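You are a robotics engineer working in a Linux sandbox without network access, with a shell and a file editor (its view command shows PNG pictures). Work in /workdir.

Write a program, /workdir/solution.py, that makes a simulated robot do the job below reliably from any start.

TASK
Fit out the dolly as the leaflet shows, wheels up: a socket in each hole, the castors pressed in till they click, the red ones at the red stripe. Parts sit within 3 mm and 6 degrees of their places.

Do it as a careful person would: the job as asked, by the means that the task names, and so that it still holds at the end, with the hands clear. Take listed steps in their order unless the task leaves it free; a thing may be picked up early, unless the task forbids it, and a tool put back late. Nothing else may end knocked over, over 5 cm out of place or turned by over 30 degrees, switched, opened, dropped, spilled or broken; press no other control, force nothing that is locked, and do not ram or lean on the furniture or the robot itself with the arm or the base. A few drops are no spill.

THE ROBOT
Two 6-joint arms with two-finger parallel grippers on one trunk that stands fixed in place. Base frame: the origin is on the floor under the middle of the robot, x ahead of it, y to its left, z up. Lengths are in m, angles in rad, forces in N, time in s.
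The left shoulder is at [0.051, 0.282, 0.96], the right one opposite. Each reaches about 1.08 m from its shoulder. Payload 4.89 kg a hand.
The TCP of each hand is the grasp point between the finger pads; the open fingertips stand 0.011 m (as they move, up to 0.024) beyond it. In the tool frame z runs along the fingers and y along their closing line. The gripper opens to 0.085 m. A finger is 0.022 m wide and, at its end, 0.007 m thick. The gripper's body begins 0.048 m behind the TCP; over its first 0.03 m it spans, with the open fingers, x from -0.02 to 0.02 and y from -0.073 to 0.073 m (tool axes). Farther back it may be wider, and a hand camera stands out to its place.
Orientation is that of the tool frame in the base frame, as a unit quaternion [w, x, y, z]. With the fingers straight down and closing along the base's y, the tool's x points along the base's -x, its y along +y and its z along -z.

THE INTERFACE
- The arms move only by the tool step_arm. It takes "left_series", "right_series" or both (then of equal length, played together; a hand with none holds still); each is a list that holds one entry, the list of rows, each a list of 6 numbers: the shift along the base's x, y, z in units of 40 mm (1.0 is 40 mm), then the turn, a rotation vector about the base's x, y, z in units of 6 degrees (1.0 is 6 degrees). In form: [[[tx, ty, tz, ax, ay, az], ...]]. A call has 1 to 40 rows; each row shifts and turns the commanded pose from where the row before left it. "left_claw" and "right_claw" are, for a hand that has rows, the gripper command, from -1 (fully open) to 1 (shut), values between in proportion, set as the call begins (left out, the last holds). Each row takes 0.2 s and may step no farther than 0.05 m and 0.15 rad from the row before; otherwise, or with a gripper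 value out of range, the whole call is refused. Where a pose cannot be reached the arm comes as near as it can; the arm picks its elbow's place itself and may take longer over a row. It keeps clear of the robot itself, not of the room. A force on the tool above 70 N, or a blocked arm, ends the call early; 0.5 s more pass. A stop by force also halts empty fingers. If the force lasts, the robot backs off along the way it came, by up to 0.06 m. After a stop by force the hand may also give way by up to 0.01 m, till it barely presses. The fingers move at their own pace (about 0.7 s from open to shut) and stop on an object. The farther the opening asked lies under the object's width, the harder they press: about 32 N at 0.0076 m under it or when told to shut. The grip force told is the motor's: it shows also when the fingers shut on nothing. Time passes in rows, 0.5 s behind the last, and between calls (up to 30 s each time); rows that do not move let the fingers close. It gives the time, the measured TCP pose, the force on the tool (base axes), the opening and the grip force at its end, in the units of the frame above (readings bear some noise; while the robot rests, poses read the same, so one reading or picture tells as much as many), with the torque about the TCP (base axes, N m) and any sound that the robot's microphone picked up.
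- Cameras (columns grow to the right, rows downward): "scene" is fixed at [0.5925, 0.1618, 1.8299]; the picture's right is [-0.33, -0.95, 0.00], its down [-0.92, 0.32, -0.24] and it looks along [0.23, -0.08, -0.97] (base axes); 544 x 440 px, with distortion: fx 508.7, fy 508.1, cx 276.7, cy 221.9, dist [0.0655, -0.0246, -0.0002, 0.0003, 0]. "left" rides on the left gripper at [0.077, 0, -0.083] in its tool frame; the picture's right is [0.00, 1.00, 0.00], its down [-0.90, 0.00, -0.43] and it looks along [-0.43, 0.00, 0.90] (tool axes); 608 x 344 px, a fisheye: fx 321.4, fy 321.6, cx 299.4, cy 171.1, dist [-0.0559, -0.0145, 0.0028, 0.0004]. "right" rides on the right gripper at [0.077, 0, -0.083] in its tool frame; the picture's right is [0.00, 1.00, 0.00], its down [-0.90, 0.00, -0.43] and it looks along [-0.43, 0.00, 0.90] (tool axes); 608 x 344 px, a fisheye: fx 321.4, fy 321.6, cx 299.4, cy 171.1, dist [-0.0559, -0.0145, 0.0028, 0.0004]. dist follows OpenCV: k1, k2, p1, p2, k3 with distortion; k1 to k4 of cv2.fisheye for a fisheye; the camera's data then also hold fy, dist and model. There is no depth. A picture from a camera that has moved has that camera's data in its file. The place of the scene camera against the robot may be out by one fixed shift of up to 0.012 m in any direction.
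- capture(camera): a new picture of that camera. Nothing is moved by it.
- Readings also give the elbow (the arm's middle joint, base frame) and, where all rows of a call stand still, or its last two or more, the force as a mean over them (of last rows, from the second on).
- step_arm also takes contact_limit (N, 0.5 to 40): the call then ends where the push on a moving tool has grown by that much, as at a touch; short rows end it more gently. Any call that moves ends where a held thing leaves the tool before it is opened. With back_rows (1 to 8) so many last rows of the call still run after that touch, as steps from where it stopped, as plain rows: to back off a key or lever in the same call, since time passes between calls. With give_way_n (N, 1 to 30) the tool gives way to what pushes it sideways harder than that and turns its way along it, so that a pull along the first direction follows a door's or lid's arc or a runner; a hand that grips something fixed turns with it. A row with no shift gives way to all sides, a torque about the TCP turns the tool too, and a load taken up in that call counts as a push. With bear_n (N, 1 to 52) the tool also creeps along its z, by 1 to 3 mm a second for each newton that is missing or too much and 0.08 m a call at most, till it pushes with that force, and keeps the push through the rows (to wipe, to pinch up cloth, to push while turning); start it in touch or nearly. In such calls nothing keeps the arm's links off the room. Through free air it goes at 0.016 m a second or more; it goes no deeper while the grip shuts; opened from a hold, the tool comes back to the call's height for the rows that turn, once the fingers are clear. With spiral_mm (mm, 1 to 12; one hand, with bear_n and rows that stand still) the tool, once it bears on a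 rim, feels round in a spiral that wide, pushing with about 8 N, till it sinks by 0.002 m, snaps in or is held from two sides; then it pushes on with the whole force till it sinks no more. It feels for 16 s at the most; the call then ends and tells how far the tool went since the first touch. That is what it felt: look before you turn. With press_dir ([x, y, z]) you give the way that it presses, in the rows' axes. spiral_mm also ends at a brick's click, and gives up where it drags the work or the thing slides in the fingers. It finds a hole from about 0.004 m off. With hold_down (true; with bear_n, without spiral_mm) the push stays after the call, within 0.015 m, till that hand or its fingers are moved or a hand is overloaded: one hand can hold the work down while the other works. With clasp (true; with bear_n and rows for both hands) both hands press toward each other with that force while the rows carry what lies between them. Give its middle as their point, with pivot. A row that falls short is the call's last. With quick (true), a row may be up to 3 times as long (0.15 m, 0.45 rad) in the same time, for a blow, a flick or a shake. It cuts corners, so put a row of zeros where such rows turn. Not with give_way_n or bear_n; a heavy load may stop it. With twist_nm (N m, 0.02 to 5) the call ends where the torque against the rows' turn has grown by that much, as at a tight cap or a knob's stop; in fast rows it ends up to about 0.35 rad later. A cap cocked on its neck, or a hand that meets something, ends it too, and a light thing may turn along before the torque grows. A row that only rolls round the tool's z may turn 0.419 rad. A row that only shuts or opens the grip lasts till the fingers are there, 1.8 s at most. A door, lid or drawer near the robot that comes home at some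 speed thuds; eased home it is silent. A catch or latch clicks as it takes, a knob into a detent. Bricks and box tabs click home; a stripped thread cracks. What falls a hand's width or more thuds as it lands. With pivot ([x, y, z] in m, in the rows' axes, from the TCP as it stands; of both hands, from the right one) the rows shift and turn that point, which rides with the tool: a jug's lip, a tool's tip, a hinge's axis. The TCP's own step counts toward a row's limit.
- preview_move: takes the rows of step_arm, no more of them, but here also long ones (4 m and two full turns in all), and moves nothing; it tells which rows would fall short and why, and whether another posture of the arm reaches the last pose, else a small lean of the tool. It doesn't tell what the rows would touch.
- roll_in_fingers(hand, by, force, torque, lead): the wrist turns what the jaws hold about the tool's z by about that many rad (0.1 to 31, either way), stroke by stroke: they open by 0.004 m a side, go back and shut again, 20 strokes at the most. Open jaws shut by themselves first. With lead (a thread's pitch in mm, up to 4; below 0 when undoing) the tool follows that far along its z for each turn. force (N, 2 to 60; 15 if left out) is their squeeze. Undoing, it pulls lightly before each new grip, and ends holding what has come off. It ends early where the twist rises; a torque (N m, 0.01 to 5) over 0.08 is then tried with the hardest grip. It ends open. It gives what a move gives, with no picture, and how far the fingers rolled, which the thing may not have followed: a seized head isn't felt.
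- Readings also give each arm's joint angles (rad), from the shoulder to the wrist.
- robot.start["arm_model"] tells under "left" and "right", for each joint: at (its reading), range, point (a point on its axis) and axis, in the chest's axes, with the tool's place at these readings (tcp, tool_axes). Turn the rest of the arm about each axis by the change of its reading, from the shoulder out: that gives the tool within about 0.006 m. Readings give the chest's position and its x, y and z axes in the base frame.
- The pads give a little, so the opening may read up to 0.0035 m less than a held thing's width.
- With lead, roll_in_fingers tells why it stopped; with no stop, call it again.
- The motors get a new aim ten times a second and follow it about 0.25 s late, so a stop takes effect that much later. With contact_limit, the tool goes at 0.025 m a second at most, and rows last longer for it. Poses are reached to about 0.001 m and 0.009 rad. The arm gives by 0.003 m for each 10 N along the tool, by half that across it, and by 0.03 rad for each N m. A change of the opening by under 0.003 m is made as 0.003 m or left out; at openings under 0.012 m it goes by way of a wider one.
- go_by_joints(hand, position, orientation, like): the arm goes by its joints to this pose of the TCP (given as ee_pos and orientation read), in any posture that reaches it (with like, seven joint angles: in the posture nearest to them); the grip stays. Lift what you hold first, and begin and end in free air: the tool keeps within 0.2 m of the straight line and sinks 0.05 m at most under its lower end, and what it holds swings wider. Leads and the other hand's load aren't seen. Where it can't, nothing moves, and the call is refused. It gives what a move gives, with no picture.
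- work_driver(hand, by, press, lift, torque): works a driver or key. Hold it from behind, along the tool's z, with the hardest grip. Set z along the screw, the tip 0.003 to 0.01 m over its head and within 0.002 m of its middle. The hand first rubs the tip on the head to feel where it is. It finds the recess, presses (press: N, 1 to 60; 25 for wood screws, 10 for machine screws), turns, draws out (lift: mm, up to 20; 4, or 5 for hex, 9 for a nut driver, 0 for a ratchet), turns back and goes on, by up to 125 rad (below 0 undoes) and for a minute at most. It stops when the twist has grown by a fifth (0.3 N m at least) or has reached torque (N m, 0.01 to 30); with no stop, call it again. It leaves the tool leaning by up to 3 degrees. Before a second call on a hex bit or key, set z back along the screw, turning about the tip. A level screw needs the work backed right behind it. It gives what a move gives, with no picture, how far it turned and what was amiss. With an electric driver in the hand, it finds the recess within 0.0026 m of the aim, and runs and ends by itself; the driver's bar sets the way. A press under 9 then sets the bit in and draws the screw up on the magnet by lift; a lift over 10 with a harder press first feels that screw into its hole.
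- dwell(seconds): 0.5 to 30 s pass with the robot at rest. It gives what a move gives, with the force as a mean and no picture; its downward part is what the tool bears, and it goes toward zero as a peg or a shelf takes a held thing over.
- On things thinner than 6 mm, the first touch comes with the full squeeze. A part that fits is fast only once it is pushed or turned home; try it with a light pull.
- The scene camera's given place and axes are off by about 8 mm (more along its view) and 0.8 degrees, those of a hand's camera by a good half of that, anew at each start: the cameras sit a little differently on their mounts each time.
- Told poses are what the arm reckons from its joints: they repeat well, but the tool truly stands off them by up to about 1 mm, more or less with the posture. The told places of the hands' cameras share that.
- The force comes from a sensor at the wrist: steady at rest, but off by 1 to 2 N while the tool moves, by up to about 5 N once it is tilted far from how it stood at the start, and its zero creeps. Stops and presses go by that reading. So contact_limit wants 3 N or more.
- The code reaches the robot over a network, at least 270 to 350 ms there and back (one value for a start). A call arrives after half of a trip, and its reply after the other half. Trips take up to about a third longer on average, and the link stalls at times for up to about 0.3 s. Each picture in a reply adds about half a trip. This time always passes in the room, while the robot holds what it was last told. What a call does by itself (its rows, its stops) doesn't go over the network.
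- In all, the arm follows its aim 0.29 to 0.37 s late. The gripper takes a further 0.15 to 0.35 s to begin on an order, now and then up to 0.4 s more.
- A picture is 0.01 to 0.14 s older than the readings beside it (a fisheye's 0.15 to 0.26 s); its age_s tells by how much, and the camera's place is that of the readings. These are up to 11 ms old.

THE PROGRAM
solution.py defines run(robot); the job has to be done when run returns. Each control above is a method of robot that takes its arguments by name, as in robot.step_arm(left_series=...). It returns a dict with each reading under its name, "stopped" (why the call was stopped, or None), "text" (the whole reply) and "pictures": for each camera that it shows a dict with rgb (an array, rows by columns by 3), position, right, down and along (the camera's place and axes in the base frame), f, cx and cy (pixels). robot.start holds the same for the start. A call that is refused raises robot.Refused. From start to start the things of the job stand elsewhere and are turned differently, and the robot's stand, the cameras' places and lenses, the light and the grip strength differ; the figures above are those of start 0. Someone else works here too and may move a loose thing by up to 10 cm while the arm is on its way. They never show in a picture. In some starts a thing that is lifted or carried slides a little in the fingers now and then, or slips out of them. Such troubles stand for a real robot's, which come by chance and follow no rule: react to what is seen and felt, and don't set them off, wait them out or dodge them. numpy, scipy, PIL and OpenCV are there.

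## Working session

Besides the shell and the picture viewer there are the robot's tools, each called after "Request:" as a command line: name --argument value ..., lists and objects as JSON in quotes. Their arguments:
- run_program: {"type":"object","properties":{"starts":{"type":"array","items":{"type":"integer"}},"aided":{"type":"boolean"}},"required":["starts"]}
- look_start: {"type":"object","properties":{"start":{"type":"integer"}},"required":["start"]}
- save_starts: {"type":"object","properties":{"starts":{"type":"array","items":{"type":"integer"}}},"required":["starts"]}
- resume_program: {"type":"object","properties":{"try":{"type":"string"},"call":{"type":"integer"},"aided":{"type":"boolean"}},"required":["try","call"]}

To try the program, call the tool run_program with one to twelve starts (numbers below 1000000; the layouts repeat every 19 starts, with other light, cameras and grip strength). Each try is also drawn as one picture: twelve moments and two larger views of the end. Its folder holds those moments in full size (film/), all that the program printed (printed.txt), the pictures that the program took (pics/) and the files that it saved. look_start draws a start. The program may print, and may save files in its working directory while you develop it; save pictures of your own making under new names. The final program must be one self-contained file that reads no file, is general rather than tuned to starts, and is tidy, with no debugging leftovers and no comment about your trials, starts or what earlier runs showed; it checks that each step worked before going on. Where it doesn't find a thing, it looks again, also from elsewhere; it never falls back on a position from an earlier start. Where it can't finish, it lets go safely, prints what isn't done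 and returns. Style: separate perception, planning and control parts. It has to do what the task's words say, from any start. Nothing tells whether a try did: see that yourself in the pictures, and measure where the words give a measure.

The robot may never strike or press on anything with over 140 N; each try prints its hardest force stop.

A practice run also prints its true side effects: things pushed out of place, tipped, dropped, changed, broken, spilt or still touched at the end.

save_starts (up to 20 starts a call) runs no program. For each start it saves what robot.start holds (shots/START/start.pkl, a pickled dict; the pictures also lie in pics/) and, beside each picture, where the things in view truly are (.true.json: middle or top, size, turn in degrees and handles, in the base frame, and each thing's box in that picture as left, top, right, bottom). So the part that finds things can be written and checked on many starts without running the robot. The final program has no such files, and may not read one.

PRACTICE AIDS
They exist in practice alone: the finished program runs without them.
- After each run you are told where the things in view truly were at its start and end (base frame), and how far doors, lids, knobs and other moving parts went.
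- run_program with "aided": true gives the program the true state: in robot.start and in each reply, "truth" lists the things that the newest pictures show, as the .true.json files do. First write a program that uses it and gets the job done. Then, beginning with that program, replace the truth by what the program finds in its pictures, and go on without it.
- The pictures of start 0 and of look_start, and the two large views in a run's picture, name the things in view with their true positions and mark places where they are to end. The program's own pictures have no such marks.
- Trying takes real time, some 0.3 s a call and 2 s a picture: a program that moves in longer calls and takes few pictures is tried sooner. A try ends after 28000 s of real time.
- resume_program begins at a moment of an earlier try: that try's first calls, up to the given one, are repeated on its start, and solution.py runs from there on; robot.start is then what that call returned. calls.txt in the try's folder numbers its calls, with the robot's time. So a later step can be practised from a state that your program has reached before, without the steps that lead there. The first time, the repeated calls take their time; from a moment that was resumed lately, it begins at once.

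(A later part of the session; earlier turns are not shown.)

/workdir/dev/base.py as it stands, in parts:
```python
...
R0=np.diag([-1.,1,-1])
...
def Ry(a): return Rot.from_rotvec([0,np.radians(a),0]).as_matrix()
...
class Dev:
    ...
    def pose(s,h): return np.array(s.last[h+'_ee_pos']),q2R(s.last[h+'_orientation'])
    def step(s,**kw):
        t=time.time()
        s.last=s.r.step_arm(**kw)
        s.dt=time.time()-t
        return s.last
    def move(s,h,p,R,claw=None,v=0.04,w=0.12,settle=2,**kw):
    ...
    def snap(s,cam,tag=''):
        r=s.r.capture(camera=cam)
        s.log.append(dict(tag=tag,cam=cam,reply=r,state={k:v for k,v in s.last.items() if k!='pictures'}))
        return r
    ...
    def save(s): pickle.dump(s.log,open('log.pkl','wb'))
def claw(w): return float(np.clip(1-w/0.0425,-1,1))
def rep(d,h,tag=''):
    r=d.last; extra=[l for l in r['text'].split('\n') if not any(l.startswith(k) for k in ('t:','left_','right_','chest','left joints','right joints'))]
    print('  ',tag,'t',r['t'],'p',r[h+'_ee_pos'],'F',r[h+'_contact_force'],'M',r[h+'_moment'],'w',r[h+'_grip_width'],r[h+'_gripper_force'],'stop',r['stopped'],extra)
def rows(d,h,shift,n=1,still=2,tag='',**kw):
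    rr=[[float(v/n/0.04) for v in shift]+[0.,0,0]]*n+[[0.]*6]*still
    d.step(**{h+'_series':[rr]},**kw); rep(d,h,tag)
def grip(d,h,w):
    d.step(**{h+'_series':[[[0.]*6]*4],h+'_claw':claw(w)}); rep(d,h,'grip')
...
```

View /workdir/v/s0.png

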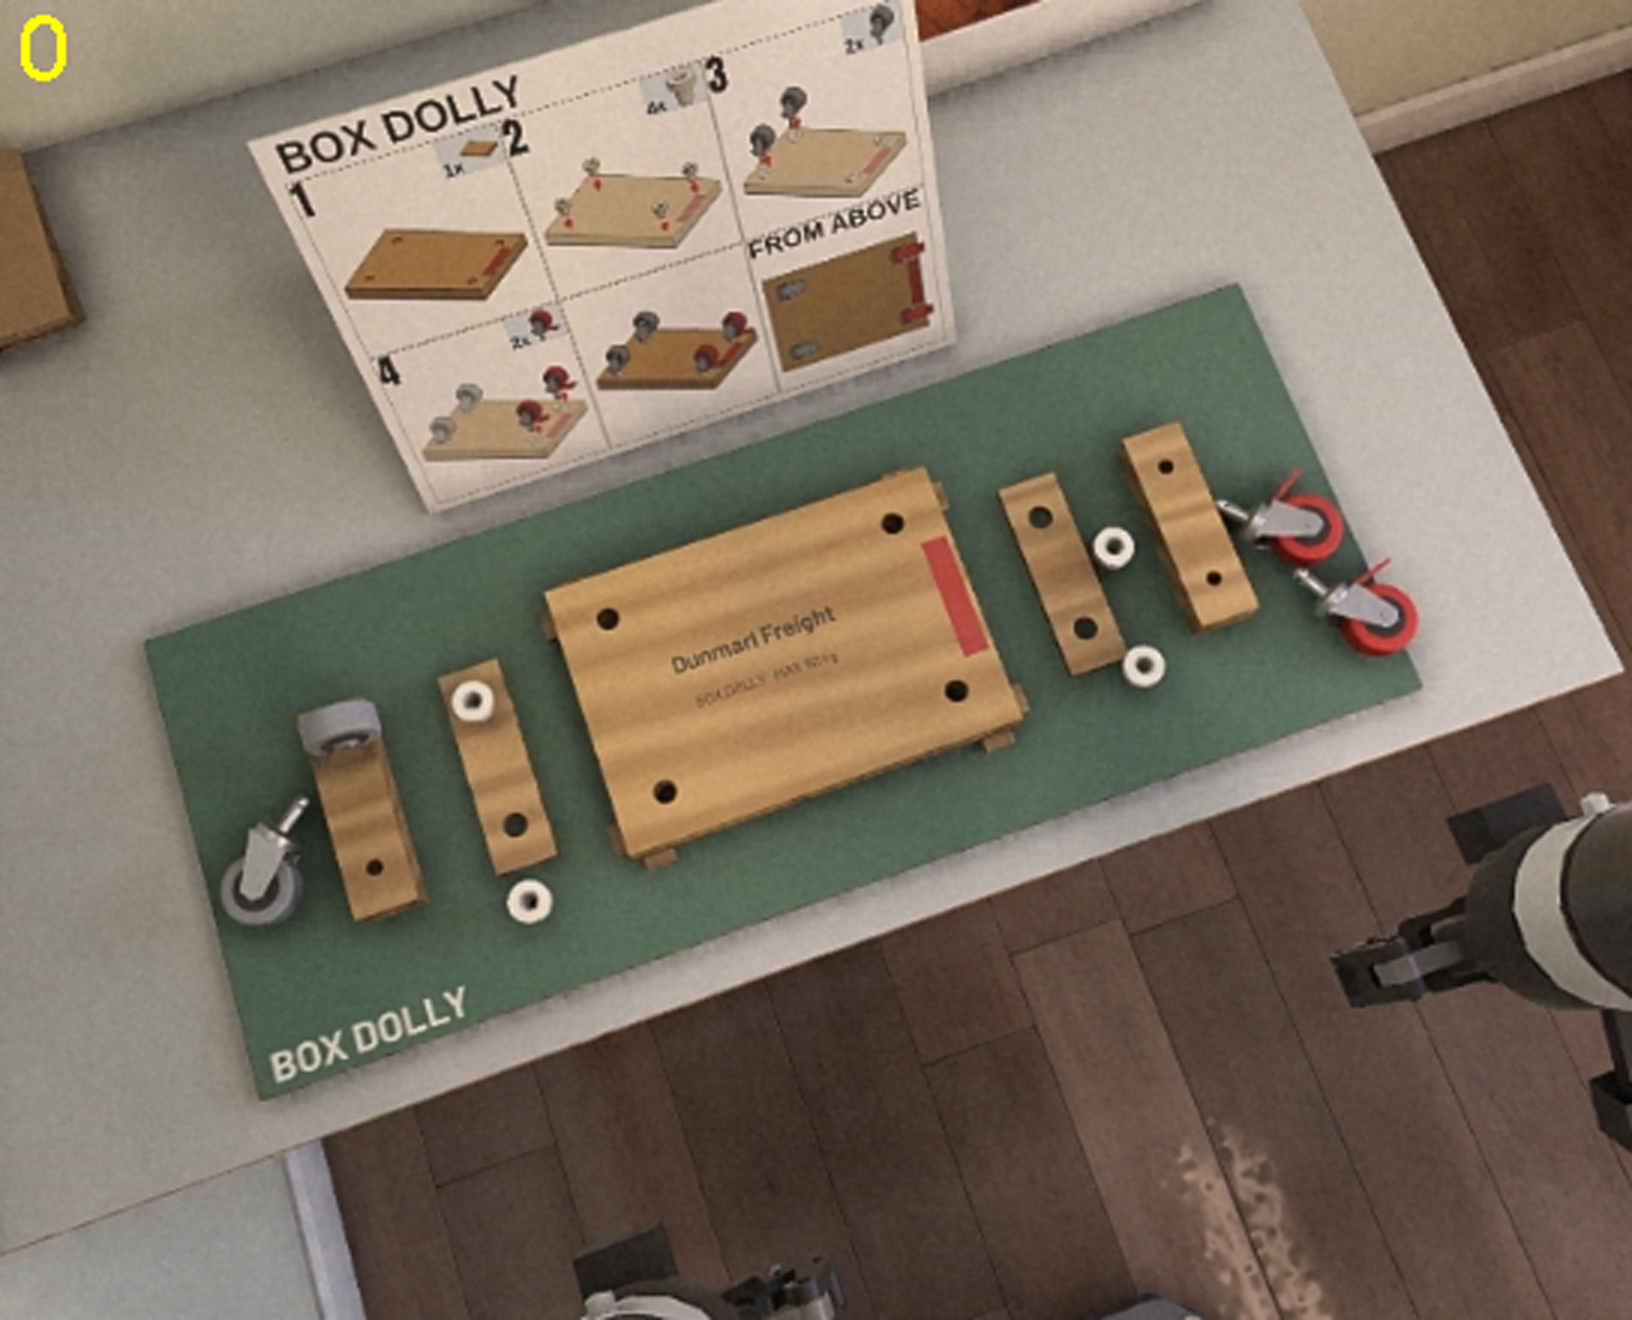

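```bash
cd /workdir; cat solution.py | sed -n 48,200p; cat runs/005_start0/calls.txt | head -80; cat runs/005_start0/solution.py | sed -n 48,200p
```

```text
    d.step(**{h+'_series':[[[0.]*6]*4],h+'_claw':claw(w)}); rep(d,h,'grip')
def truth(d,cam,name):
    r=d.snap(cam,name)
    for t in r.get('truth',[]):
        if name in t['name']: print('     truth',t['name'],t['centre'],t['yaw'],t['tilt'],t['foot_top_z'])
def run(robot):
    d=Dev(robot); h='left'
    R=Ry(-30)@R0; z=R[:,2]
    wc=np.array([0.895,0.397,0.822]); p=wc-z*0.006
    d.move(h,p-z*0.08,R,claw=claw(0.07)); d.move(h,p,R,v=0.015); grip(d,h,0)
    for k in range(8):
        rows(d,h,[0,0,0.005],tag='up'); truth(d,h,'grey')
    if d.last['left_grip_width']<0.04:
        d.save(); return
    q=p+[0.922-0.895,0.208-0.41,0.007+0.026]
    d.move(h,q+[0,0,0.015],R,v=0.03); d.move(h,q+[0,0,0.002],R,v=0.015); truth(d,h,'grey')
    for k in range(14):
        rows(d,h,[0,0,-0.003],tag='down',contact_limit=20)
        if d.last['stopped'] or d.last[h+'_contact_force'][2]>35: break
    truth(d,h,'grey')
    rows(d,h,[0,0,0],n=1,still=12,tag='bear',bear_n=30,press_dir=[0,0,-1])
    truth(d,h,'grey')
    for k in range(3): rows(d,h,[0,0,0.003],tag='up',contact_limit=8)
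    truth(d,h,'grey')
    grip(d,h,0.07)
    p,_=d.pose(h); d.move(h,p-z*0.08,R,v=0.02); truth(d,h,'grey')
    d.save()
1 3.1 s step_arm
2 3.5 s capture
3 6.1 s step_arm
4 8.3 s step_arm
5 8.7 s capture
6 11.2 s step_arm
7 11.5 s capture
8 14.0 s step_arm
9 16.0 s step_arm
10 16.4 s capture
11 18.2 s step_arm
12 19.8 s step_arm
13 21.4 s step_arm
14 23.1 s step_arm
15 24.7 s step_arm
16 26.4 s step_arm
17 28.0 s step_arm
18 29.6 s step_arm
19 31.2 s step_arm
20 32.8 s step_arm
21 33.2 s capture
22 36.2 s step_arm
23 36.6 s capture
24 39.6 s step_arm
25 42.0 s step_arm
26 42.4 s capture
27 45.0 s step_arm
28 47.7 s step_arm
29 50.2 s step_arm
30 52.4 s step_arm
31 52.7 s capture
32 55.1 s step_arm
33 57.0 s step_arm
34 57.3 s capture
35 59.1 s step_arm
36 60.8 s step_arm
37 62.4 s step_arm
38 64.0 s step_arm
39 65.7 s step_arm
40 67.3 s step_arm
41 68.9 s step_arm
42 70.5 s step_arm
43 72.2 s step_arm
44 73.8 s step_arm
45 74.1 s capture
46 84.1 s step_arm
47 84.5 s capture
48 86.9 s step_arm
49 89.1 s step_arm
50 89.5 s capture
51 92.0 s step_arm
52 92.4 s capture
53 95.2 s step_arm
54 97.6 s step_arm
55 98.0 s capture
56 100.1 s step_arm
57 100.5 s capture
58 103.5 s step_arm
59 105.3 s step_arm
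60 105.6 s capture
61 107.5 s step_arm
62 109.1 s step_arm
63 110.8 s step_arm
64 112.4 s step_arm
65 114.0 s step_arm
66 115.7 s step_arm
67 117.4 s step_arm
68 119.0 s step_arm
69 120.7 s step_arm
70 122.3 s step_arm
71 123.9 s step_arm
72 125.5 s step_arm
73 127.2 s step_arm
74 128.8 s step_arm
75 129.2 s capture
76 133.0 s step_arm
77 133.3 s capture
78 134.9 s step_arm
79 136.6 s step_arm
80 138.2 s step_arm
    d.step(**{h+'_series':[[[0.]*6]*4],h+'_claw':claw(w)}); rep(d,h,'grip')
def truth(d,cam,name):
    r=d.snap(cam,name)
    for t in r.get('truth',[]):
        if name in t['name']: print('     truth',t['name'],t['centre'],t['yaw'],t['tilt'],t['foot_top_z'])
def run(robot):
    d=Dev(robot); h='left'
    R=Rz(0)@R0
    d.move(h,[0.748,0.318,0.86],R,claw=claw(0.05)); d.snap(h)
    d.move(h,[0.748,0.318,0.799],R,v=0.015); grip(d,h,0.0); d.snap(h)
    d.move(h,[0.748,0.318,0.86],R,v=0.02); d.snap(h)
    d.move(h,[0.789,0.208,0.86],R,v=0.03)
    d.move(h,[0.789,0.208,0.83],R,v=0.015); truth(d,h,'socket')
    for k in range(10):
        rows(d,h,[0,0,-0.003],tag='down',contact_limit=15)
        if d.last['stopped']: break
    truth(d,h,'socket')
    rows(d,h,[0,0,0],n=1,still=8,tag='bear',bear_n=15)
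    truth(d,h,'socket')
    grip(d,h,0.05)
    d.move(h,[0.76,0.23,0.88],R,v=0.02); truth(d,h,'socket')
    # second socket with a leaning tool, aimed 1.5 mm off
    R=Rz(-20)@Ry(-20)@R0; z=R[:,2]
    p=np.array([0.895,0.315,0.7785])-z*0.0225
    d.move(h,p+[0,0,0.08],R); d.move(h,p,R,v=0.015); grip(d,h,0); 
    d.move(h,p+[0,0,0.06],R,v=0.02); truth(d,h,'socket')
    q=p+[0.921-0.895+0.0015,0.208-0.315,0.028]
    d.move(h,q+[0,0,0.03],R,v=0.03); d.move(h,q+[0,0,0.004],R,v=0.015); truth(d,h,'socket')
    for k in range(10):
        rows(d,h,[0,0,-0.003],tag='down',contact_limit=8)
        if d.last['stopped']: break
    truth(d,h,'socket')
    rows(d,h,[0,0,0],n=1,still=8,tag='spiral',bear_n=15,spiral_mm=4,press_dir=[0,0,-1])
    truth(d,h,'socket')
    grip(d,h,0.05)
    p,_=d.pose(h); d.move(h,p+[0,0,0.08],R,v=0.02,claw=claw(0.07)); truth(d,h,'socket')
    # standing castor across the tread, lean 30
    R=Ry(-30)@R0; z=R[:,2]
    wc=np.array([0.895,0.397,0.822]); p=wc-z*0.006
    d.move(h,p-z*0.08,R); d.snap(h); d.move(h,p,R,v=0.015); grip(d,h,0); truth(d,h,'grey')
    d.move(h,p+[0,0,0.05],R,v=0.01); truth(d,h,'grey')
    q=p+[0.921-0.895,0.208-0.41,0.007+0.026]
    d.move(h,q+[0,0,0.015],R,v=0.03); d.move(h,q+[0,0,0.002],R,v=0.015); truth(d,h,'grey')
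    for k in range(14):
        rows(d,h,[0,0,-0.003],tag='down',contact_limit=20)
        if d.last['stopped'] or d.last[h+'_contact_force'][2]>35: break
    truth(d,h,'grey')
    rows(d,h,[0,0,0],n=1,still=12,tag='bear',bear_n=30,press_dir=[0,0,-1])
    truth(d,h,'grey')
    for k in range(3): rows(d,h,[0,0,0.003],tag='up',contact_limit=8)
    truth(d,h,'grey')
    grip(d,h,0.07)
    p,_=d.pose(h); d.move(h,p-z*0.08,R,v=0.02); truth(d,h,'grey')
    d.save()
```

```bash
cd /workdir; python3 - <<'E'
import json,glob,pickle
for s in range(19):
    T={}
    for f in sorted(glob.glob(f'shots/{s}/pics/*.true.json')+glob.glob(f'shots/{s}/*.true.json')):
        j=json.load(open(f))
        L=j if isinstance(j,list) else j.get('things',j)
        for t in L: T[t['name']+str(t.get('centre'))]=t
    if s==0: print(json.dumps(list(T.values())[0]))
    d=[t for t in T.values() if 'dolly' in t['name'] or 'deck' in t['name']]
    c=d[0]['centre'] if d else [0,0,0]
    print(s,[t['name'] for t in d],c)
    for t in T.values():
        if 'castor' in t['name'] and 'rack' not in t['name'] or 'socket' in t['name'] and 'rack' not in t['name']:
            print('    ',t['name'],'B',round(-(t['centre'][1]-c[1]),3),round(t['centre'][0]-c[0],3),t['centre'][2],t['yaw'],t['tilt'])
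E
```

```text
{"name": "castor socket", "centre": [0.895, 0.315, 0.767], "size": [0.028, 0.028, 0.03], "yaw": -90.0, "tilt": 0, "foot_top_z": [0.752, 0.782], "box": [150, 227, 165, 241]}
0 [] [0, 0, 0]
     castor socket B -0.315 0.895 0.767 -90.0 0
     castor socket B -0.318 0.748 0.767 -165.0 0
     castor socket B 0.152 0.851 0.767 50.0 0
     castor socket B 0.139 0.762 0.767 12.0 0
     grey castor B -0.399 0.895 0.801 -90.0 0
     grey castor B -0.474 0.834 0.768 -142.0 91
     red braked castor B 0.28 0.838 0.767 -49.0 91
     red braked castor B 0.308 0.76 0.767 -65.0 91
1 [] [0, 0, 0]
     castor socket B -0.165 0.945 0.767 -90.0 0
     castor socket B -0.133 0.765 0.767 -10.0 0
     castor socket B 0.31 0.87 0.767 -26.0 0
     castor socket B 0.264 0.806 0.767 113.0 0
     grey castor B -0.321 0.873 0.768 84.0 91
     grey castor B -0.262 0.783 0.768 131.0 91
     red braked castor B 0.41 0.937 0.767 45.0 91
     red braked castor B 0.45 0.812 0.767 -178.0 91
2 ['dolly deck'] [0.855, 0.05, 0.766]
     castor socket B -0.215 0.04 0.767 -90.0 0
     castor socket B -0.215 -0.05 0.767 -90.0 0
     castor socket B 0.263 0.004 0.767 -82.0 0
     castor socket B 0.29 -0.107 0.767 -150.0 0
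     grey castor B -0.299 0.04 0.801 -90.0 0
     grey castor B -0.361 -0.091 0.774 -145.0 107
     red braked castor B 0.348 0.096 0.767 -46.0 91
     red braked castor B 0.387 -0.013 0.767 -95.0 91
3 ['dolly deck'] [0.805, 0.0, 0.766]
     castor socket B -0.215 0.04 0.767 -90.0 0
     castor socket B -0.195 -0.089 0.767 109.0 0
     castor socket B 0.252 0.031 0.767 58.0 0
     castor socket B 0.254 -0.104 0.767 -18.0 0
     grey castor B -0.299 0.04 0.801 -90.0 0
     grey castor B -0.354 -0.04 0.768 -115.0 91
     red braked castor B 0.31 0.144 0.767 -34.0 91
     red braked castor B 0.383 -0.016 0.767 -174.0 91
4 ['dolly deck'] [0.805, 0.05, 0.766]
     castor socket B -0.215 0.04 0.767 -90.0 0
     castor socket B -0.215 -0.05 0.767 -90.0 0
     castor socket B 0.256 0.065 0.767 -27.0 0
     castor socket B 0.184 -0.107 0.767 82.0 0
     grey castor B -0.365 0.016 0.768 74.0 91
     grey castor B -0.286 -0.102 0.768 -172.0 91
     red braked castor B 0.348 0.086 0.767 71.0 91
     red braked castor B 0.313 -0.124 0.767 132.0 91
5 ['dolly deck'] [0.805, 0.1, 0.766]
     castor socket B -0.215 0.04 0.767 -90.0 0
     castor socket B -0.192 -0.132 0.767 -46.0 0
     castor socket B 0.219 0.09 0.767 28.0 0
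     castor socket B 0.248 0.023 0.767 107.0 0
     grey castor B -0.299 0.04 0.801 -90.0 0
     grey castor B -0.252 -0.079 0.768 -115.0 91
     red braked castor B 0.392 0.094 0.767 -147.0 91
     red braked castor B 0.39 -0.082 0.767 12.0 91
6 ['dolly deck'] [0.805, 0.0, 0.766]
     castor socket B -0.215 0.04 0.767 -90.0 0
     castor socket B -0.177 -0.058 0.767 -131.0 0
     castor socket B 0.185 0.093 0.767 0.0 0
     castor socket B 0.215 -0.05 0.767 -90.0 0
     grey castor B -0.366 -0.025 0.768 -131.0 91
     grey castor B -0.278 -0.084 0.768 26.0 91
     red braked castor B 0.261 0.102 0.767 95.0 91
     red braked castor B 0.363 -0.074 0.767 37.0 91
7 ['dolly deck'] [0.805, 0.15, 0.766]
     castor socket B -0.215 0.04 0.767 -90.0 0
     castor socket B -0.133 -0.133 0.767 125.0 0
     castor socket B 0.217 0.114 0.767 147.0 0
     castor socket B 0.183 -0.069 0.767 158.0 0
     grey castor B -0.299 0.04 0.801 -90.0 0
     grey castor B -0.292 -0.123 0.768 -73.0 91
     red braked castor B 0.312 0.133 0.767 -96.0 91
     red braked castor B 0.383 -0.04 0.767 159.0 91
8 [] [0, 0, 0]
     castor socket B -0.265 0.845 0.767 -90.0 0
     castor socket B -0.259 0.709 0.767 -92.0 0
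     castor socket B 0.165 0.845 0.767 -90.0 0
     castor socket B 0.213 0.775 0.767 -179.0 0
     grey castor B -0.349 0.845 0.801 -90.0 0
     grey castor B -0.347 0.69 0.768 145.0 91
     red braked castor B 0.289 0.845 0.794 37.0 11
     red braked castor B 0.231 0.671 0.767 147.0 91
9 ['dolly deck'] [0.805, 0.0, 0.766]
     castor socket B -0.215 0.04 0.767 -90.0 0
     castor socket B -0.165 -0.149 0.767 171.0 0
     castor socket B 0.298 0.103 0.767 101.0 0
     castor socket B 0.274 -0.043 0.767 53.0 0
     grey castor B -0.299 0.04 0.801 -90.0 0
     grey castor B -0.299 -0.05 0.801 -90.0 0
     red braked castor B 0.354 0.092 0.767 58.0 91
     red braked castor B 0.398 -0.039 0.767 16.0 91
10 [] [0, 0, 0]
     castor socket B -0.315 0.945 0.767 -90.0 0
     castor socket B -0.254 0.766 0.767 70.0 0
     castor socket B 0.085 0.855 0.767 -28.0 0
     castor socket B 0.148 0.821 0.767 -90.0 0
     grey castor B -0.399 0.945 0.801 -90.0 0
     grey castor B -0.384 0.774 0.768 75.0 91
     red braked castor B 0.275 0.949 0.767 -135.0 91
     red braked castor B 0.268 0.762 0.767 7.0 91
11 [] [0, 0, 0]
     castor socket B -0.125 0.829 0.767 71.0 0
     castor socket B -0.141 0.673 0.767 105.0 0
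     castor socket B 0.299 0.845 0.767 -113.0 0
     castor socket B 0.298 0.757 0.767 104.0 0
     grey castor B -0.322 0.792 0.768 93.0 91
     grey castor B -0.217 0.762 0.768 68.0 88
     red braked castor B 0.38 0.909 0.767 -26.0 91
     red braked castor B 0.365 0.742 0.798 74.0 21
12 [] [0, 0, 0]
     castor socket B -0.165 0.845 0.767 -90.0 0
     castor socket B -0.116 0.663 0.767 -58.0 0
     castor socket B 0.281 0.936 0.767 -77.0 0
     castor socket B 0.227 0.738 0.767 142.0 0
     grey castor B -0.249 0.845 0.801 -90.0 0
     grey castor B -0.2 0.736 0.771 -101.0 97
     red braked castor B 0.353 0.905 0.767 135.0 91
     red braked castor B 0.432 0.805 0.767 144.0 91
13 ['dolly deck'] [0.805, 0.05, 0.766]
     castor socket B -0.183 0.013 0.767 -142.0 0
     castor socket B -0.182 -0.106 0.767 -54.0 0
     castor socket B 0.262 -0.015 0.767 5.0 0
     castor socket B 0.265 -0.1 0.767 -95.0 0
     grey castor B -0.299 0.04 0.801 -90.0 0
     grey castor B -0.359 -0.109 0.768 139.0 91
     red braked castor B 0.387 0.089 0.767 102.0 91
     red braked castor B 0.399 -0.08 0.767 -129.0 91
14 ['dolly deck'] [0.805, 0.05, 0.766]
     castor socket B -0.215 0.04 0.767 -90.0 0
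     castor socket B -0.215 -0.05 0.767 -90.0 0
     castor socket B 0.174 0.037 0.767 179.0 0
     castor socket B 0.238 -0.11 0.767 -167.0 0
     grey castor B -0.255 -0.037 0.777 -141.0 97
     grey castor B -0.355 -0.083 0.768 -90.0 91
     red braked castor B 0.272 0.124 0.767 -63.0 91
     red braked castor B 0.381 -0.073 0.767 141.0 91
15 ['dolly deck'] [0.855, 0.0, 0.766]
     castor socket B -0.179 0.01 0.767 39.0 0
     castor socket B -0.205 -0.138 0.767 20.0 0
     castor socket B 0.173 0.095 0.767 -179.0 0
     castor socket B 0.185 -0.092 0.763 -179.0 72
     grey castor B -0.299 0.04 0.801 -90.0 0
     grey castor B -0.373 -0.039 0.768 115.0 91
     red braked castor B 0.273 0.114 0.767 2.0 91
     red braked castor B 0.246 -0.091 0.778 4.0 100
16 ['dolly deck'] [0.805, 0.05, 0.766]
     castor socket B -0.181 0.02 0.767 126.0 0
     castor socket B -0.223 -0.13 0.767 67.0 0
     castor socket B 0.274 0.068 0.767 -40.0 0
     castor socket B 0.263 -0.124 0.767 -127.0 0
     grey castor B -0.299 0.04 0.801 -90.0 0
     grey castor B -0.287 -0.138 0.768 116.0 91
     red braked castor B 0.332 0.043 0.794 56.0 12
     red braked castor B 0.355 -0.055 0.767 27.0 91
17 ['dolly deck'] [0.805, 0.15, 0.766]
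     castor socket B -0.215 0.04 0.767 -90.0 0
     castor socket B -0.181 -0.06 0.767 33.0 0
     castor socket B 0.248 0.009 0.767 -172.0 0
     castor socket B 0.228 -0.091 0.767 83.0 0
     grey castor B -0.299 0.04 0.801 -90.0 0
     grey castor B -0.282 -0.106 0.768 20.0 91
     red braked castor B 0.33 0.102 0.767 98.0 91
     red braked castor B 0.367 -0.079 0.767 80.0 91
18 ['dolly deck'] [0.805, 0.05, 0.766]
     castor socket B -0.215 0.04 0.767 -90.0 0
     castor socket B -0.2 -0.143 0.767 180.0 0
     castor socket B 0.283 0.092 0.767 70.0 0
     castor socket B 0.257 -0.045 0.767 93.0 0
     grey castor B -0.299 0.04 0.801 -90.0 0
     grey castor B -0.284 -0.109 0.768 165.0 91
     red braked castor B 0.363 -0.041 0.767 144.0 91
     red braked castor B 0.335 -0.128 0.767 128.0 91
```

```bash
cd /workdir; cat dev/base.py > solution.py; cat >> solution.py <<'E'

def find(d,cam,name,near):
    r=d.snap(cam,name)
    c=[t for t in r.get('truth',[]) if t['name']==name]
    if not c: print('     not seen'); return None
    t=min(c,key=lambda t:np.linalg.norm(np.array(t['centre'])-near))
    print('     truth',t['name'],t['centre'],t['yaw'],t['tilt'],t['foot_top_z']); return t
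def socket(d,h,a,b):
    R=R0
    d.move(h,[a[0],a[1],0.86],R,claw=claw(0.045))
    d.move(h,[a[0],a[1],0.799],R,v=0.015); grip(d,h,0.0)
    d.move(h,[a[0],a[1],0.86],R,v=0.02)
    d.move(h,[b[0],b[1],0.86],R,v=0.03)
    d.move(h,[b[0],b[1],0.832],R,v=0.015)
    rows(d,h,[0,0,-0.028],n=7,tag='down',contact_limit=6)
    if d.last[h+'_ee_pos'][2]>0.81: rows(d,h,[0,0,0],n=1,still=4,tag='spiral',bear_n=12,spiral_mm=4,press_dir=[0,0,-1])
    grip(d,h,0.05)
    d.move(h,[b[0],b[1],0.88],R,v=0.02); find(d,h,'castor socket',[b[0],b[1],0.77])
def castor(d,h,a,b):
    R=Ry(-30)@R0; z=R[:,2]
    wc=np.array([a[0],a[1]-0.013,0.822]); p=wc-z*0.003
    d.move(h,p-z*0.09,R,claw=claw(0.07)); d.move(h,p,R,v=0.015); grip(d,h,0)
    d.move(h,p+[0,0,0.06],R,v=0.01); t=find(d,h,'grey castor',p)
    q=p+[b[0]-a[0],b[1]-a[1],0.007+0.026]
    d.move(h,q+[0,0,0.027],R,v=0.03); t=find(d,h,'grey castor',q)
    e=np.array([b[0],b[1]-0.011,0.8085+0.053])-t['centre']; print('corr',e)
    q=q+e
    d.move(h,q+[0,0,0.002],R,v=0.01); find(d,h,'grey castor',q)
    return R,z,q
def run(robot):
    d=Dev(robot); h='left'
    socket(d,h,(0.845,0.215),(0.871,0.108))
    socket(d,h,(0.656,0.165),(0.739,0.108))
    R,z,q=castor(d,h,(0.845,0.31),(0.871,0.108))
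    for k in range(26):
        rows(d,h,[0,0,-0.003 if k<6 else -0.0015],tag='down',contact_limit=25)
        if k%3==2: find(d,h,'grey castor',q)
        if d.last['stopped'] or d.last[h+'_contact_force'][2]>40: break
    find(d,h,'grey castor',q)
    for k in range(12):
        rows(d,h,[0,0,0.003],tag='up',contact_limit=20)
        if d.last[h+'_contact_force'][2]<-6: break
    find(d,h,'grey castor',q)
    rows(d,h,[0,0,-0.003],tag='relax')
    p,_=d.pose(h)
    d.step(left_series=[[[0,0,0,0,0,0.4]]*5+[[0]*6]*2],pivot=[0.871-p[0],0.108-p[1],0],twist_nm=0.3); rep(d,h,'twist')
    find(d,h,'grey castor',q)
    grip(d,h,0.07)
    p,_=d.pose(h); d.move(h,p-z*0.08,R,v=0.02); find(d,h,'grey castor',q)
    d.move(h,p-z*0.08+[0,0.1,0.05],R,v=0.03)
    R,z,q=castor(d,h,(0.755,0.31),(0.739,0.108))
    rows(d,h,[0,0,-0.03],n=10,tag='down',contact_limit=4)
    find(d,h,'grey castor',q)
    grip(d,h,0.07)
    p,_=d.pose(h); d.move(h,p-z*0.08,R,v=0.02); find(d,h,'grey castor',q)
    robot.dwell(seconds=3); find(d,h,'grey castor',q)
    d.save()
E
```

```text
(no output)
```

Request:
run_program --starts '[9]' --aided true

```text
start 9: the program ran to its end; ended at 166 s after 98 calls; force stops 0; side effects: none; picture: runs/007_start9/film.png
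truly, at the start (base frame, m): castor socket middle [0.845, 0.215, 0.767], turned -90.0 degrees; castor socket middle [0.656, 0.165, 0.767], turned 171.0 degrees; castor socket middle [0.908, -0.298, 0.767], turned 101.0 degrees; castor socket middle [0.762, -0.274, 0.767], turned 53.0 degrees; grey castor middle [0.845, 0.299, 0.801], turned -90.0 degrees; grey castor middle [0.755, 0.299, 0.801], turned -90.0 degrees; red braked castor middle [0.897, -0.354, 0.767], turned 58.0 degrees; red braked castor middle [0.766, -0.398, 0.767], turned 16.0 degrees; dolly deck middle [0.805, 0.0, 0.766], turned -90.0 degrees; green work board middle [0.805, 0.0, 0.761], turned -90.0 degrees
truly, at the end (base frame, m): castor socket middle [0.87, 0.109, 0.774], turned -89.0 degrees; castor socket middle [0.739, 0.108, 0.774], turned 166.0 degrees; castor socket middle [0.908, -0.298, 0.767], turned 101.0 degrees; castor socket middle [0.762, -0.274, 0.767], turned 53.0 degrees; grey castor middle [0.873, 0.098, 0.81], turned -77.0 degrees; grey castor middle [0.739, 0.097, 0.81], turned -89.0 degrees; red braked castor middle [0.897, -0.354, 0.767], turned 58.0 degrees; red braked castor middle [0.766, -0.398, 0.767], turned 16.0 degrees; dolly deck middle [0.805, 0.0, 0.766], turned -90.0 degrees; green work board middle [0.805, 0.0, 0.761], turned -90.0 degrees; leaflet middle [1.14, 0.044, 0.873], turned -87.0 degrees
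, 0.095, 0.832] F [-0.5, -2.5, -6.5] M [0.1, 0.15, 0.1] w 0.0496 38.1 stop None []
     truth grey castor [0.871, 0.097, 0.81] -89.0 0 [0.765, 0.856]
   relax t 125.8 p [0.8695, 0.0952, 0.831] F [0.7, -3.3, -3.8] M [0.1, 0.25, 0.12] w 0.0496 38.8 stop None []
   twist t 128.5 p [0.8719, 0.0952, 0.8323] F [0.8, -0.9, 1.8] M [0.14, 0.08, 0.07] w 0.0496 38.5 stop None ['heard: pop']
     truth grey castor [0.873, 0.098, 0.81] -77.0 0 [0.765, 0.856]
   grip t 131.2 p [0.872, 0.0952, 0.8323] F [0.2, -1.0, 1.4] M [0.14, 0.12, 0.06] w 0.0701 0.1 stop None []
left t 133.5 n 5 err [0.2 0.7 0.3] [-0.14 -0.16  0.08] F [0.7, -0.9, 1.2] w 0.0701 None [] dt 0.5
     truth grey castor [0.873, 0.098, 0.81] -77.0 0 [0.765, 0.856]
left t 136.2 n 4 err [-0.5 -0.9 -0.2] [ 0.36 -0.13 -0.02] F [0.5, -1.1, 1.2] w 0.0701 None [] dt 0.4
left t 138.7 n 5 err [ 0.2  0.2 -0.4] [0.  0.2 0. ] F [0.7, -1.0, 1.1] w 0.0701 None [] dt 0.6
left t 141.3 n 6 err [0.1 0.6 0.2] [ 0.03  0.2  -0.11] F [0.7, -1.2, 1.2] w 0.0701 None [] dt 0.5
   grip t 143.6 p [0.7535, 0.2974, 0.8252] F [0.6, -1.3, 1.1] M [0.2, 0.14, 0.08] w 0.0496 38.8 stop None []
left t 146.2 n 6 err [-0.  -0.3  0.1] [-0.47 -0.13 -0.01] F [1.0, -1.0, 0.2] w 0.0496 None [] dt 1.0
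     truth grey castor [0.755, 0.299, 0.861] -89.0 1 [0.815, 0.907]
left t 149.4 n 7 err [-0.5  0.  -0.2] [-0.11  0.09 -0.03] F [0.8, -0.7, 0.5] w 0.0496 None [] dt 0.9
     truth grey castor [0.739, 0.097, 0.861] -89.0 1 [0.815, 0.907]
corr [0.     0.     0.0005]
left t 151.9 n 3 err [ 0.2  0.1 -0.3] [ 0.61 -0.16 -0.07] F [0.4, -0.7, 0.4] w 0.0496 None [] dt 0.6
     truth grey castor [0.739, 0.097, 0.836] -89.0 0 [0.791, 0.882]
   down t 155.5 p [0.738, 0.0952, 0.8336] F [0.4, -1.0, 1.8] M [0.13, 0.18, 0.06] w 0.0496 39.1 stop stopped in row 11 (left hand): the force on the tool changed by as much as was asked; the commanded pose now lies on the row's line, as far along as the tool got ["stopped in row 11 (left hand): the force on the tool changed by as much as was asked; the commanded pose now lies on the row's line, as far along as the tool got"]
     truth grey castor [0.739, 0.097, 0.81] -89.0 0 [0.765, 0.856]
   grip t 158.2 p [0.738, 0.0952, 0.8336] F [0.7, -0.9, 1.7] M [0.14, 0.19, 0.07] w 0.0701 0.1 stop None []
left t 160.8 n 5 err [ 0.1  0.2 -0.2] [-0.22 -0.16 -0.06] F [0.7, -0.8, 1.5] w 0.0701 None [] dt 0.5
     truth grey castor [0.739, 0.097, 0.81] -89.0 0 [0.765, 0.856]
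     truth grey castor [0.739, 0.097, 0.81] -89.0 0 [0.765, 0.856]
```

```bash
cd /workdir; cut -c1-260 runs/007_start9/printed.txt | sed -n 1,95p
```

```text
left t 2.8 n 8 err [ 0.5 -0.2 -0.4] [-0.11  0.    0.  ] F [-0.5, -0.3, -0.3] w 0.0451 None [] dt 0.7
left t 5.2 n 5 err [ 0.  -0.2 -0.2] [-0.11  0.    0.  ] F [-0.5, 0.0, 0.3] w 0.0451 None [] dt 0.5
   grip t 7.5 p [0.845, 0.2148, 0.7988] F [-0.6, -0.2, 0.4] M [0.02, -0.09, 0.03] w 0.0282 38.6 stop None []
left t 9.7 n 4 err [0.1 0.3 0.6] [-0.11  0.    0.  ] F [0.0, 0.0, -0.3] w 0.0282 None [] dt 0.7
left t 11.8 n 4 err [ 0.  -0.4 -0.3] [0.23 0.11 0.  ] F [-0.1, 0.3, -0.3] w 0.0282 None [] dt 0.7
left t 13.6 n 2 err [-0.3  0.8  0.1] [0.23 0.11 0.  ] F [-0.2, 0.0, 0.1] w 0.0282 None [] dt 0.8
   down t 15.3 p [0.8709, 0.1082, 0.8267] F [-0.5, 0.0, 1.6] M [0.02, -0.06, 0.01] w 0.0282 38.7 stop stopped in row 4 (left hand): the force on the tool changed by as much as was asked; the commanded pose now lies on the row's line, as far along as the tool g
   spiral t 19.4 p [0.8707, 0.1078, 0.806] F [-0.6, -0.3, 1.8] M [-0.01, -0.01, 0.02] w 0.0282 39.0 stop stopped in row 5 (left hand): it sank and bears again, or is held from two sides; the commanded pose is now the measured one ['the left tool went since the
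   grip t 21.5 p [0.8707, 0.1078, 0.806] F [-0.3, 0.2, 0.4] M [-0.03, -0.05, 0.02] w 0.0499 0.0 stop None []
left t 23.6 n 4 err [ 0.2 -0.2 -0.4] [-0.34 -0.34  0.  ] F [-0.2, 0.1, -0.3] w 0.0499 None [] dt 0.4
     truth castor socket [0.871, 0.108, 0.774] -90.0 0 [0.759, 0.789]
left t 26.7 n 6 err [ 0.  -0.3 -0.4] [0.34 0.23 0.  ] F [0.0, -0.1, -0.1] w 0.0448 None [] dt 0.5
left t 29.1 n 5 err [0.  0.3 0.3] [-0.11  0.    0.  ] F [-0.3, -0.1, 0.4] w 0.0448 None [] dt 0.6
   grip t 31.3 p [0.656, 0.1653, 0.7995] F [-0.3, -0.1, 0.9] M [-0.02, -0.04, 0.01] w 0.0275 39.0 stop None []
left t 33.5 n 4 err [ 0.2 -0.4 -0.6] [-0.11  0.    0.  ] F [-0.5, -0.3, -0.2] w 0.0275 None [] dt 0.8
left t 35.7 n 4 err [-0.5  0.3  0.2] [-0.11  0.    0.  ] F [-0.5, 0.1, 0.1] w 0.0275 None [] dt 0.9
left t 37.5 n 2 err [ 0.5  0.4 -0.7] [0.34 0.23 0.  ] F [-0.2, 0.0, 0.0] w 0.0275 None [] dt 0.5
   down t 39.0 p [0.7398, 0.1084, 0.8267] F [-0.2, 0.1, 0.6] M [-0.04, -0.04, 0.02] w 0.0275 38.9 stop stopped in row 4 (left hand): the force on the tool changed by as much as was asked; the commanded pose now lies on the row's line, as far along as the tool 
   spiral t 44.2 p [0.7397, 0.1071, 0.806] F [-0.4, 0.3, 0.9] M [-0.04, -0.06, 0.01] w 0.0275 38.7 stop stopped in row 5 (left hand): it sank and bears again, or is held from two sides; the commanded pose is now the measured one ['the left tool went since the 
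   grip t 46.4 p [0.7397, 0.107, 0.806] F [-0.1, 0.4, 0.4] M [-0.07, -0.04, 0.01] w 0.0506 0.1 stop None []
left t 48.5 n 4 err [ 0.2 -0.2 -0.2] [ 0.   -0.11  0.11] F [-0.1, -0.1, -0.5] w 0.0506 None [] dt 0.4
     truth castor socket [0.74, 0.107, 0.774] 169.0 0 [0.759, 0.789]
left t 51.5 n 5 err [-0.1  0.1 -0.1] [ 0.06  0.2  -0.22] F [0.6, -0.7, 1.4] w 0.0704 None [] dt 0.5
left t 54.0 n 6 err [ 0.1  0.2 -0.9] [ 0.06  0.2  -0.22] F [0.6, -0.6, 1.7] w 0.0704 None [] dt 0.6
   grip t 56.4 p [0.8436, 0.2972, 0.8241] F [0.6, -0.6, 1.6] M [0.12, 0.19, 0.06] w 0.0496 38.1 stop None []
left t 59.2 n 7 err [ 0.2  0.1 -0.5] [-0.22 -0.49 -0.06] F [0.4, -0.8, 0.2] w 0.0496 None [] dt 0.9
     truth grey castor [0.845, 0.299, 0.861] -89.0 1 [0.815, 0.907]
left t 62.5 n 7 err [ 0.2 -0.5  0.3] [ 0.13 -0.02  0.39] F [0.7, -0.5, 0.4] w 0.0496 None [] dt 0.9
     truth grey castor [0.871, 0.097, 0.862] -89.0 0 [0.817, 0.908]
corr [ 0.      0.     -0.0005]
left t 65.0 n 3 err [0.  0.3 0. ] [0.   0.45 0.  ] F [0.8, -0.7, 0.6] w 0.0496 None [] dt 0.7
     truth grey castor [0.871, 0.097, 0.837] -89.0 0 [0.791, 0.882]
   down t 67.1 p [0.8699, 0.0952, 0.8569] F [0.8, -0.8, 0.6] M [0.13, 0.22, 0.08] w 0.0496 39.0 stop None []
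   down t 68.7 p [0.8697, 0.0953, 0.8532] F [1.0, -0.3, 0.8] M [0.07, 0.25, 0.04] w 0.0496 38.8 stop None []
   down t 70.3 p [0.8698, 0.0953, 0.8499] F [0.6, -0.5, 0.4] M [0.1, 0.18, 0.06] w 0.0496 38.9 stop None []
     truth grey castor [0.871, 0.097, 0.827] -89.0 0 [0.782, 0.873]
   down t 72.4 p [0.8692, 0.0949, 0.8472] F [1.1, -0.6, 0.7] M [0.13, 0.17, 0.06] w 0.0496 39.0 stop None []
   down t 74.0 p [0.8694, 0.0956, 0.8437] F [0.6, -0.5, 0.4] M [0.1, 0.17, 0.06] w 0.0496 38.7 stop None []
   down t 75.5 p [0.8693, 0.0953, 0.8412] F [0.9, -0.8, 0.6] M [0.13, 0.21, 0.07] w 0.0496 38.9 stop None []
     truth grey castor [0.871, 0.097, 0.819] -89.0 0 [0.773, 0.864]
   down t 77.6 p [0.8694, 0.095, 0.8401] F [0.7, -0.6, 0.9] M [0.1, 0.22, 0.06] w 0.0496 39.0 stop None []
   down t 79.2 p [0.8695, 0.0952, 0.8387] F [0.4, -0.7, 0.5] M [0.12, 0.16, 0.07] w 0.0496 38.6 stop None []
   down t 80.7 p [0.8699, 0.0952, 0.837] F [0.6, -0.3, 0.6] M [0.08, 0.18, 0.04] w 0.0496 38.8 stop None []
     truth grey castor [0.871, 0.097, 0.814] -89.0 0 [0.769, 0.86]
   down t 82.8 p [0.8697, 0.0954, 0.8355] F [0.7, -0.5, 0.5] M [0.1, 0.19, 0.05] w 0.0496 38.9 stop None []
   down t 84.4 p [0.8695, 0.0952, 0.8337] F [1.4, -3.1, 1.1] M [0.08, 0.2, 0.07] w 0.0496 39.0 stop None []
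   down t 86.0 p [0.8701, 0.0949, 0.8328] F [1.0, -1.6, 2.2] M [0.22, 0.2, 0.09] w 0.0496 38.1 stop None []
     truth grey castor [0.871, 0.097, 0.81] -89.0 0 [0.765, 0.856]
   down t 88.1 p [0.8699, 0.0949, 0.8327] F [1.1, -2.0, 5.3] M [0.28, 0.25, 0.09] w 0.0496 39.3 stop None []
   down t 89.7 p [0.8698, 0.095, 0.8326] F [2.0, -3.4, 6.8] M [0.26, 0.2, 0.06] w 0.0496 38.5 stop None []
   down t 91.2 p [0.8699, 0.0949, 0.8325] F [0.8, -1.8, 8.4] M [0.3, 0.19, 0.08] w 0.0496 38.5 stop None []
     truth grey castor [0.871, 0.097, 0.81] -89.0 0 [0.764, 0.856]
   down t 93.3 p [0.8699, 0.095, 0.8325] F [1.3, -3.1, 11.7] M [0.31, 0.21, 0.08] w 0.0496 38.6 stop None []
   down t 94.9 p [0.8702, 0.0949, 0.8324] F [-0.3, -1.3, 13.0] M [0.32, 0.15, 0.08] w 0.0496 38.6 stop None []
   down t 96.5 p [0.87, 0.0949, 0.8323] F [2.0, -2.3, 15.9] M [0.34, 0.12, 0.05] w 0.0496 38.8 stop None []
     truth grey castor [0.871, 0.097, 0.81] -89.0 0 [0.764, 0.855]
   down t 98.5 p [0.8701, 0.095, 0.8323] F [0.1, -2.9, 17.6] M [0.36, 0.13, 0.09] w 0.0496 38.6 stop None []
   down t 100.2 p [0.8697, 0.0952, 0.8324] F [1.6, -2.5, 20.7] M [0.4, 0.11, 0.08] w 0.0496 38.7 stop None []
   down t 101.7 p [0.8701, 0.0952, 0.8319] F [2.0, -2.3, 22.1] M [0.37, 0.09, 0.06] w 0.0496 39.1 stop None []
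     truth grey castor [0.871, 0.097, 0.809] -89.0 1 [0.764, 0.855]
   down t 103.8 p [0.8697, 0.0946, 0.8311] F [0.4, -3.1, 23.2] M [0.37, -0.01, 0.07] w 0.0496 38.8 stop None ['heard: snap']
   down t 105.3 p [0.8698, 0.0946, 0.8311] F [-2.2, -2.4, 25.6] M [0.39, -0.01, 0.08] w 0.0496 38.9 stop None []
   down t 106.9 p [0.8698, 0.0947, 0.8311] F [-2.7, -2.0, 28.7] M [0.37, 0.0, 0.07] w 0.0496 39.2 stop None []
     truth grey castor [0.871, 0.097, 0.809] -89.0 0 [0.763, 0.854]
   down t 109.0 p [0.8699, 0.0947, 0.831] F [-3.2, -1.7, 30.2] M [0.35, 0.0, 0.05] w 0.0496 38.7 stop None []
   down t 110.5 p [0.8699, 0.0947, 0.8309] F [-4.5, -0.9, 33.1] M [0.26, -0.05, 0.03] w 0.0496 39.1 stop None []
     truth grey castor [0.871, 0.097, 0.809] -89.0 0 [0.763, 0.854]
   up t 112.6 p [0.87, 0.0947, 0.8309] F [-0.6, -1.1, 28.1] M [0.26, -0.06, 0.03] w 0.0496 38.8 stop None []
   up t 114.2 p [0.87, 0.0947, 0.8309] F [0.5, -1.4, 23.7] M [0.22, -0.05, 0.03] w 0.0496 38.7 stop None []
   up t 115.8 p [0.87, 0.0947, 0.831] F [1.7, -1.8, 19.0] M [0.21, -0.03, 0.04] w 0.0496 39.1 stop None []
   up t 117.4 p [0.87, 0.0947, 0.831] F [2.7, -2.1, 14.1] M [0.16, 0.02, 0.04] w 0.0496 38.5 stop None []
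   up t 119.0 p [0.87, 0.0947, 0.8311] F [0.6, -2.7, 9.6] M [0.15, 0.06, 0.06] w 0.0496 39.0 stop None []
   up t 120.6 p [0.87, 0.0948, 0.8311] F [1.7, -3.2, 5.0] M [0.13, 0.08, 0.06] w 0.0496 39.2 stop None []
   up t 122.1 p [0.8699, 0.0948, 0.8312] F [3.0, -3.7, 0.1] M [0.12, 0.12, 0.08] w 0.0496 38.7 stop None []
   up t 123.7 p [0.869, 0.095, 0.832] F [-0.5, -2.5, -6.5] M [0.1, 0.15, 0.1] w 0.0496 38.1 stop None []
     truth grey castor [0.871, 0.097, 0.81] -89.0 0 [0.765, 0.856]
   relax t 125.8 p [0.8695, 0.0952, 0.831] F [0.7, -3.3, -3.8] M [0.1, 0.25, 0.12] w 0.0496 38.8 stop None []
   twist t 128.5 p [0.8719, 0.0952, 0.8323] F [0.8, -0.9, 1.8] M [0.14, 0.08, 0.07] w 0.0496 38.5 stop None ['heard: pop']
     truth grey castor [0.873, 0.098, 0.81] -77.0 0 [0.765, 0.856]
   grip t 131.2 p [0.872, 0.0952, 0.8323] F [0.2, -1.0, 1.4] M [0.14, 0.12, 0.06] w 0.0701 0.1 stop None []
left t 133.5 n 5 err [0.2 0.7 0.3] [-0.14 -0.16  0.08] F [0.7, -0.9, 1.2] w 0.0701 None [] dt 0.5
     truth grey castor [0.873, 0.098, 0.81] -77.0 0 [0.765, 0.856]
left t 136.2 n 4 err [-0.5 -0.9 -0.2] [ 0.36 -0.13 -0.02] F [0.5, -1.1, 1.2] w 0.0701 None [] dt 0.4
left t 138.7 n 5 err [ 0.2  0.2 -0.4] [0.  0.2 0. ] F [0.7, -1.0, 1.1] w 0.0701 None [] dt 0.6
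left t 141.3 n 6 err [0.1 0.6 0.2] [ 0.03  0.2  -0.11] F [0.7, -1.2, 1.2] w 0.0701 None [] dt 0.5
   grip t 143.6 p [0.7535, 0.2974, 0.8252] F [0.6, -1.3, 1.1] M [0.2, 0.14, 0.08] w 0.0496 38.8 stop None []
left t 146.2 n 6 err [-0.  -0.3  0.1] [-0.47 -0.13 -0.01] F [1.0, -1.0, 0.2] w 0.0496 None [] dt 1.0
     truth grey castor [0.755, 0.299, 0.861] -89.0 1 [0.815, 0.907]
left t 149.4 n 7 err [-0.5  0.  -0.2] [-0.11  0.09 -0.03] F [0.8, -0.7, 0.5] w 0.0496 None [] dt 0.9
     truth grey castor [0.739, 0.097, 0.861] -89.0 1 [0.815, 0.907]
corr [0.     0.     0.0005]
left t 151.9 n 3 err [ 0.2  0.1 -0.3] [ 0.61 -0.16 -0.07] F [0.4, -0.7, 0.4] w 0.0496 None [] dt 0.6
     truth grey castor [0.739, 0.097, 0.836] -89.0 0 [0.791, 0.882]
   down t 155.5 p [0.738, 0.0952, 0.8336] F [0.4, -1.0, 1.8] M [0.13, 0.18, 0.06] w 0.0496 39.1 stop stopped in row 11 (left hand): the force on the tool changed by as much as was asked; the commanded pose now lies on the row's line, as far along as the tool g
     truth grey castor [0.739, 0.097, 0.81] -89.0 0 [0.765, 0.856]
```

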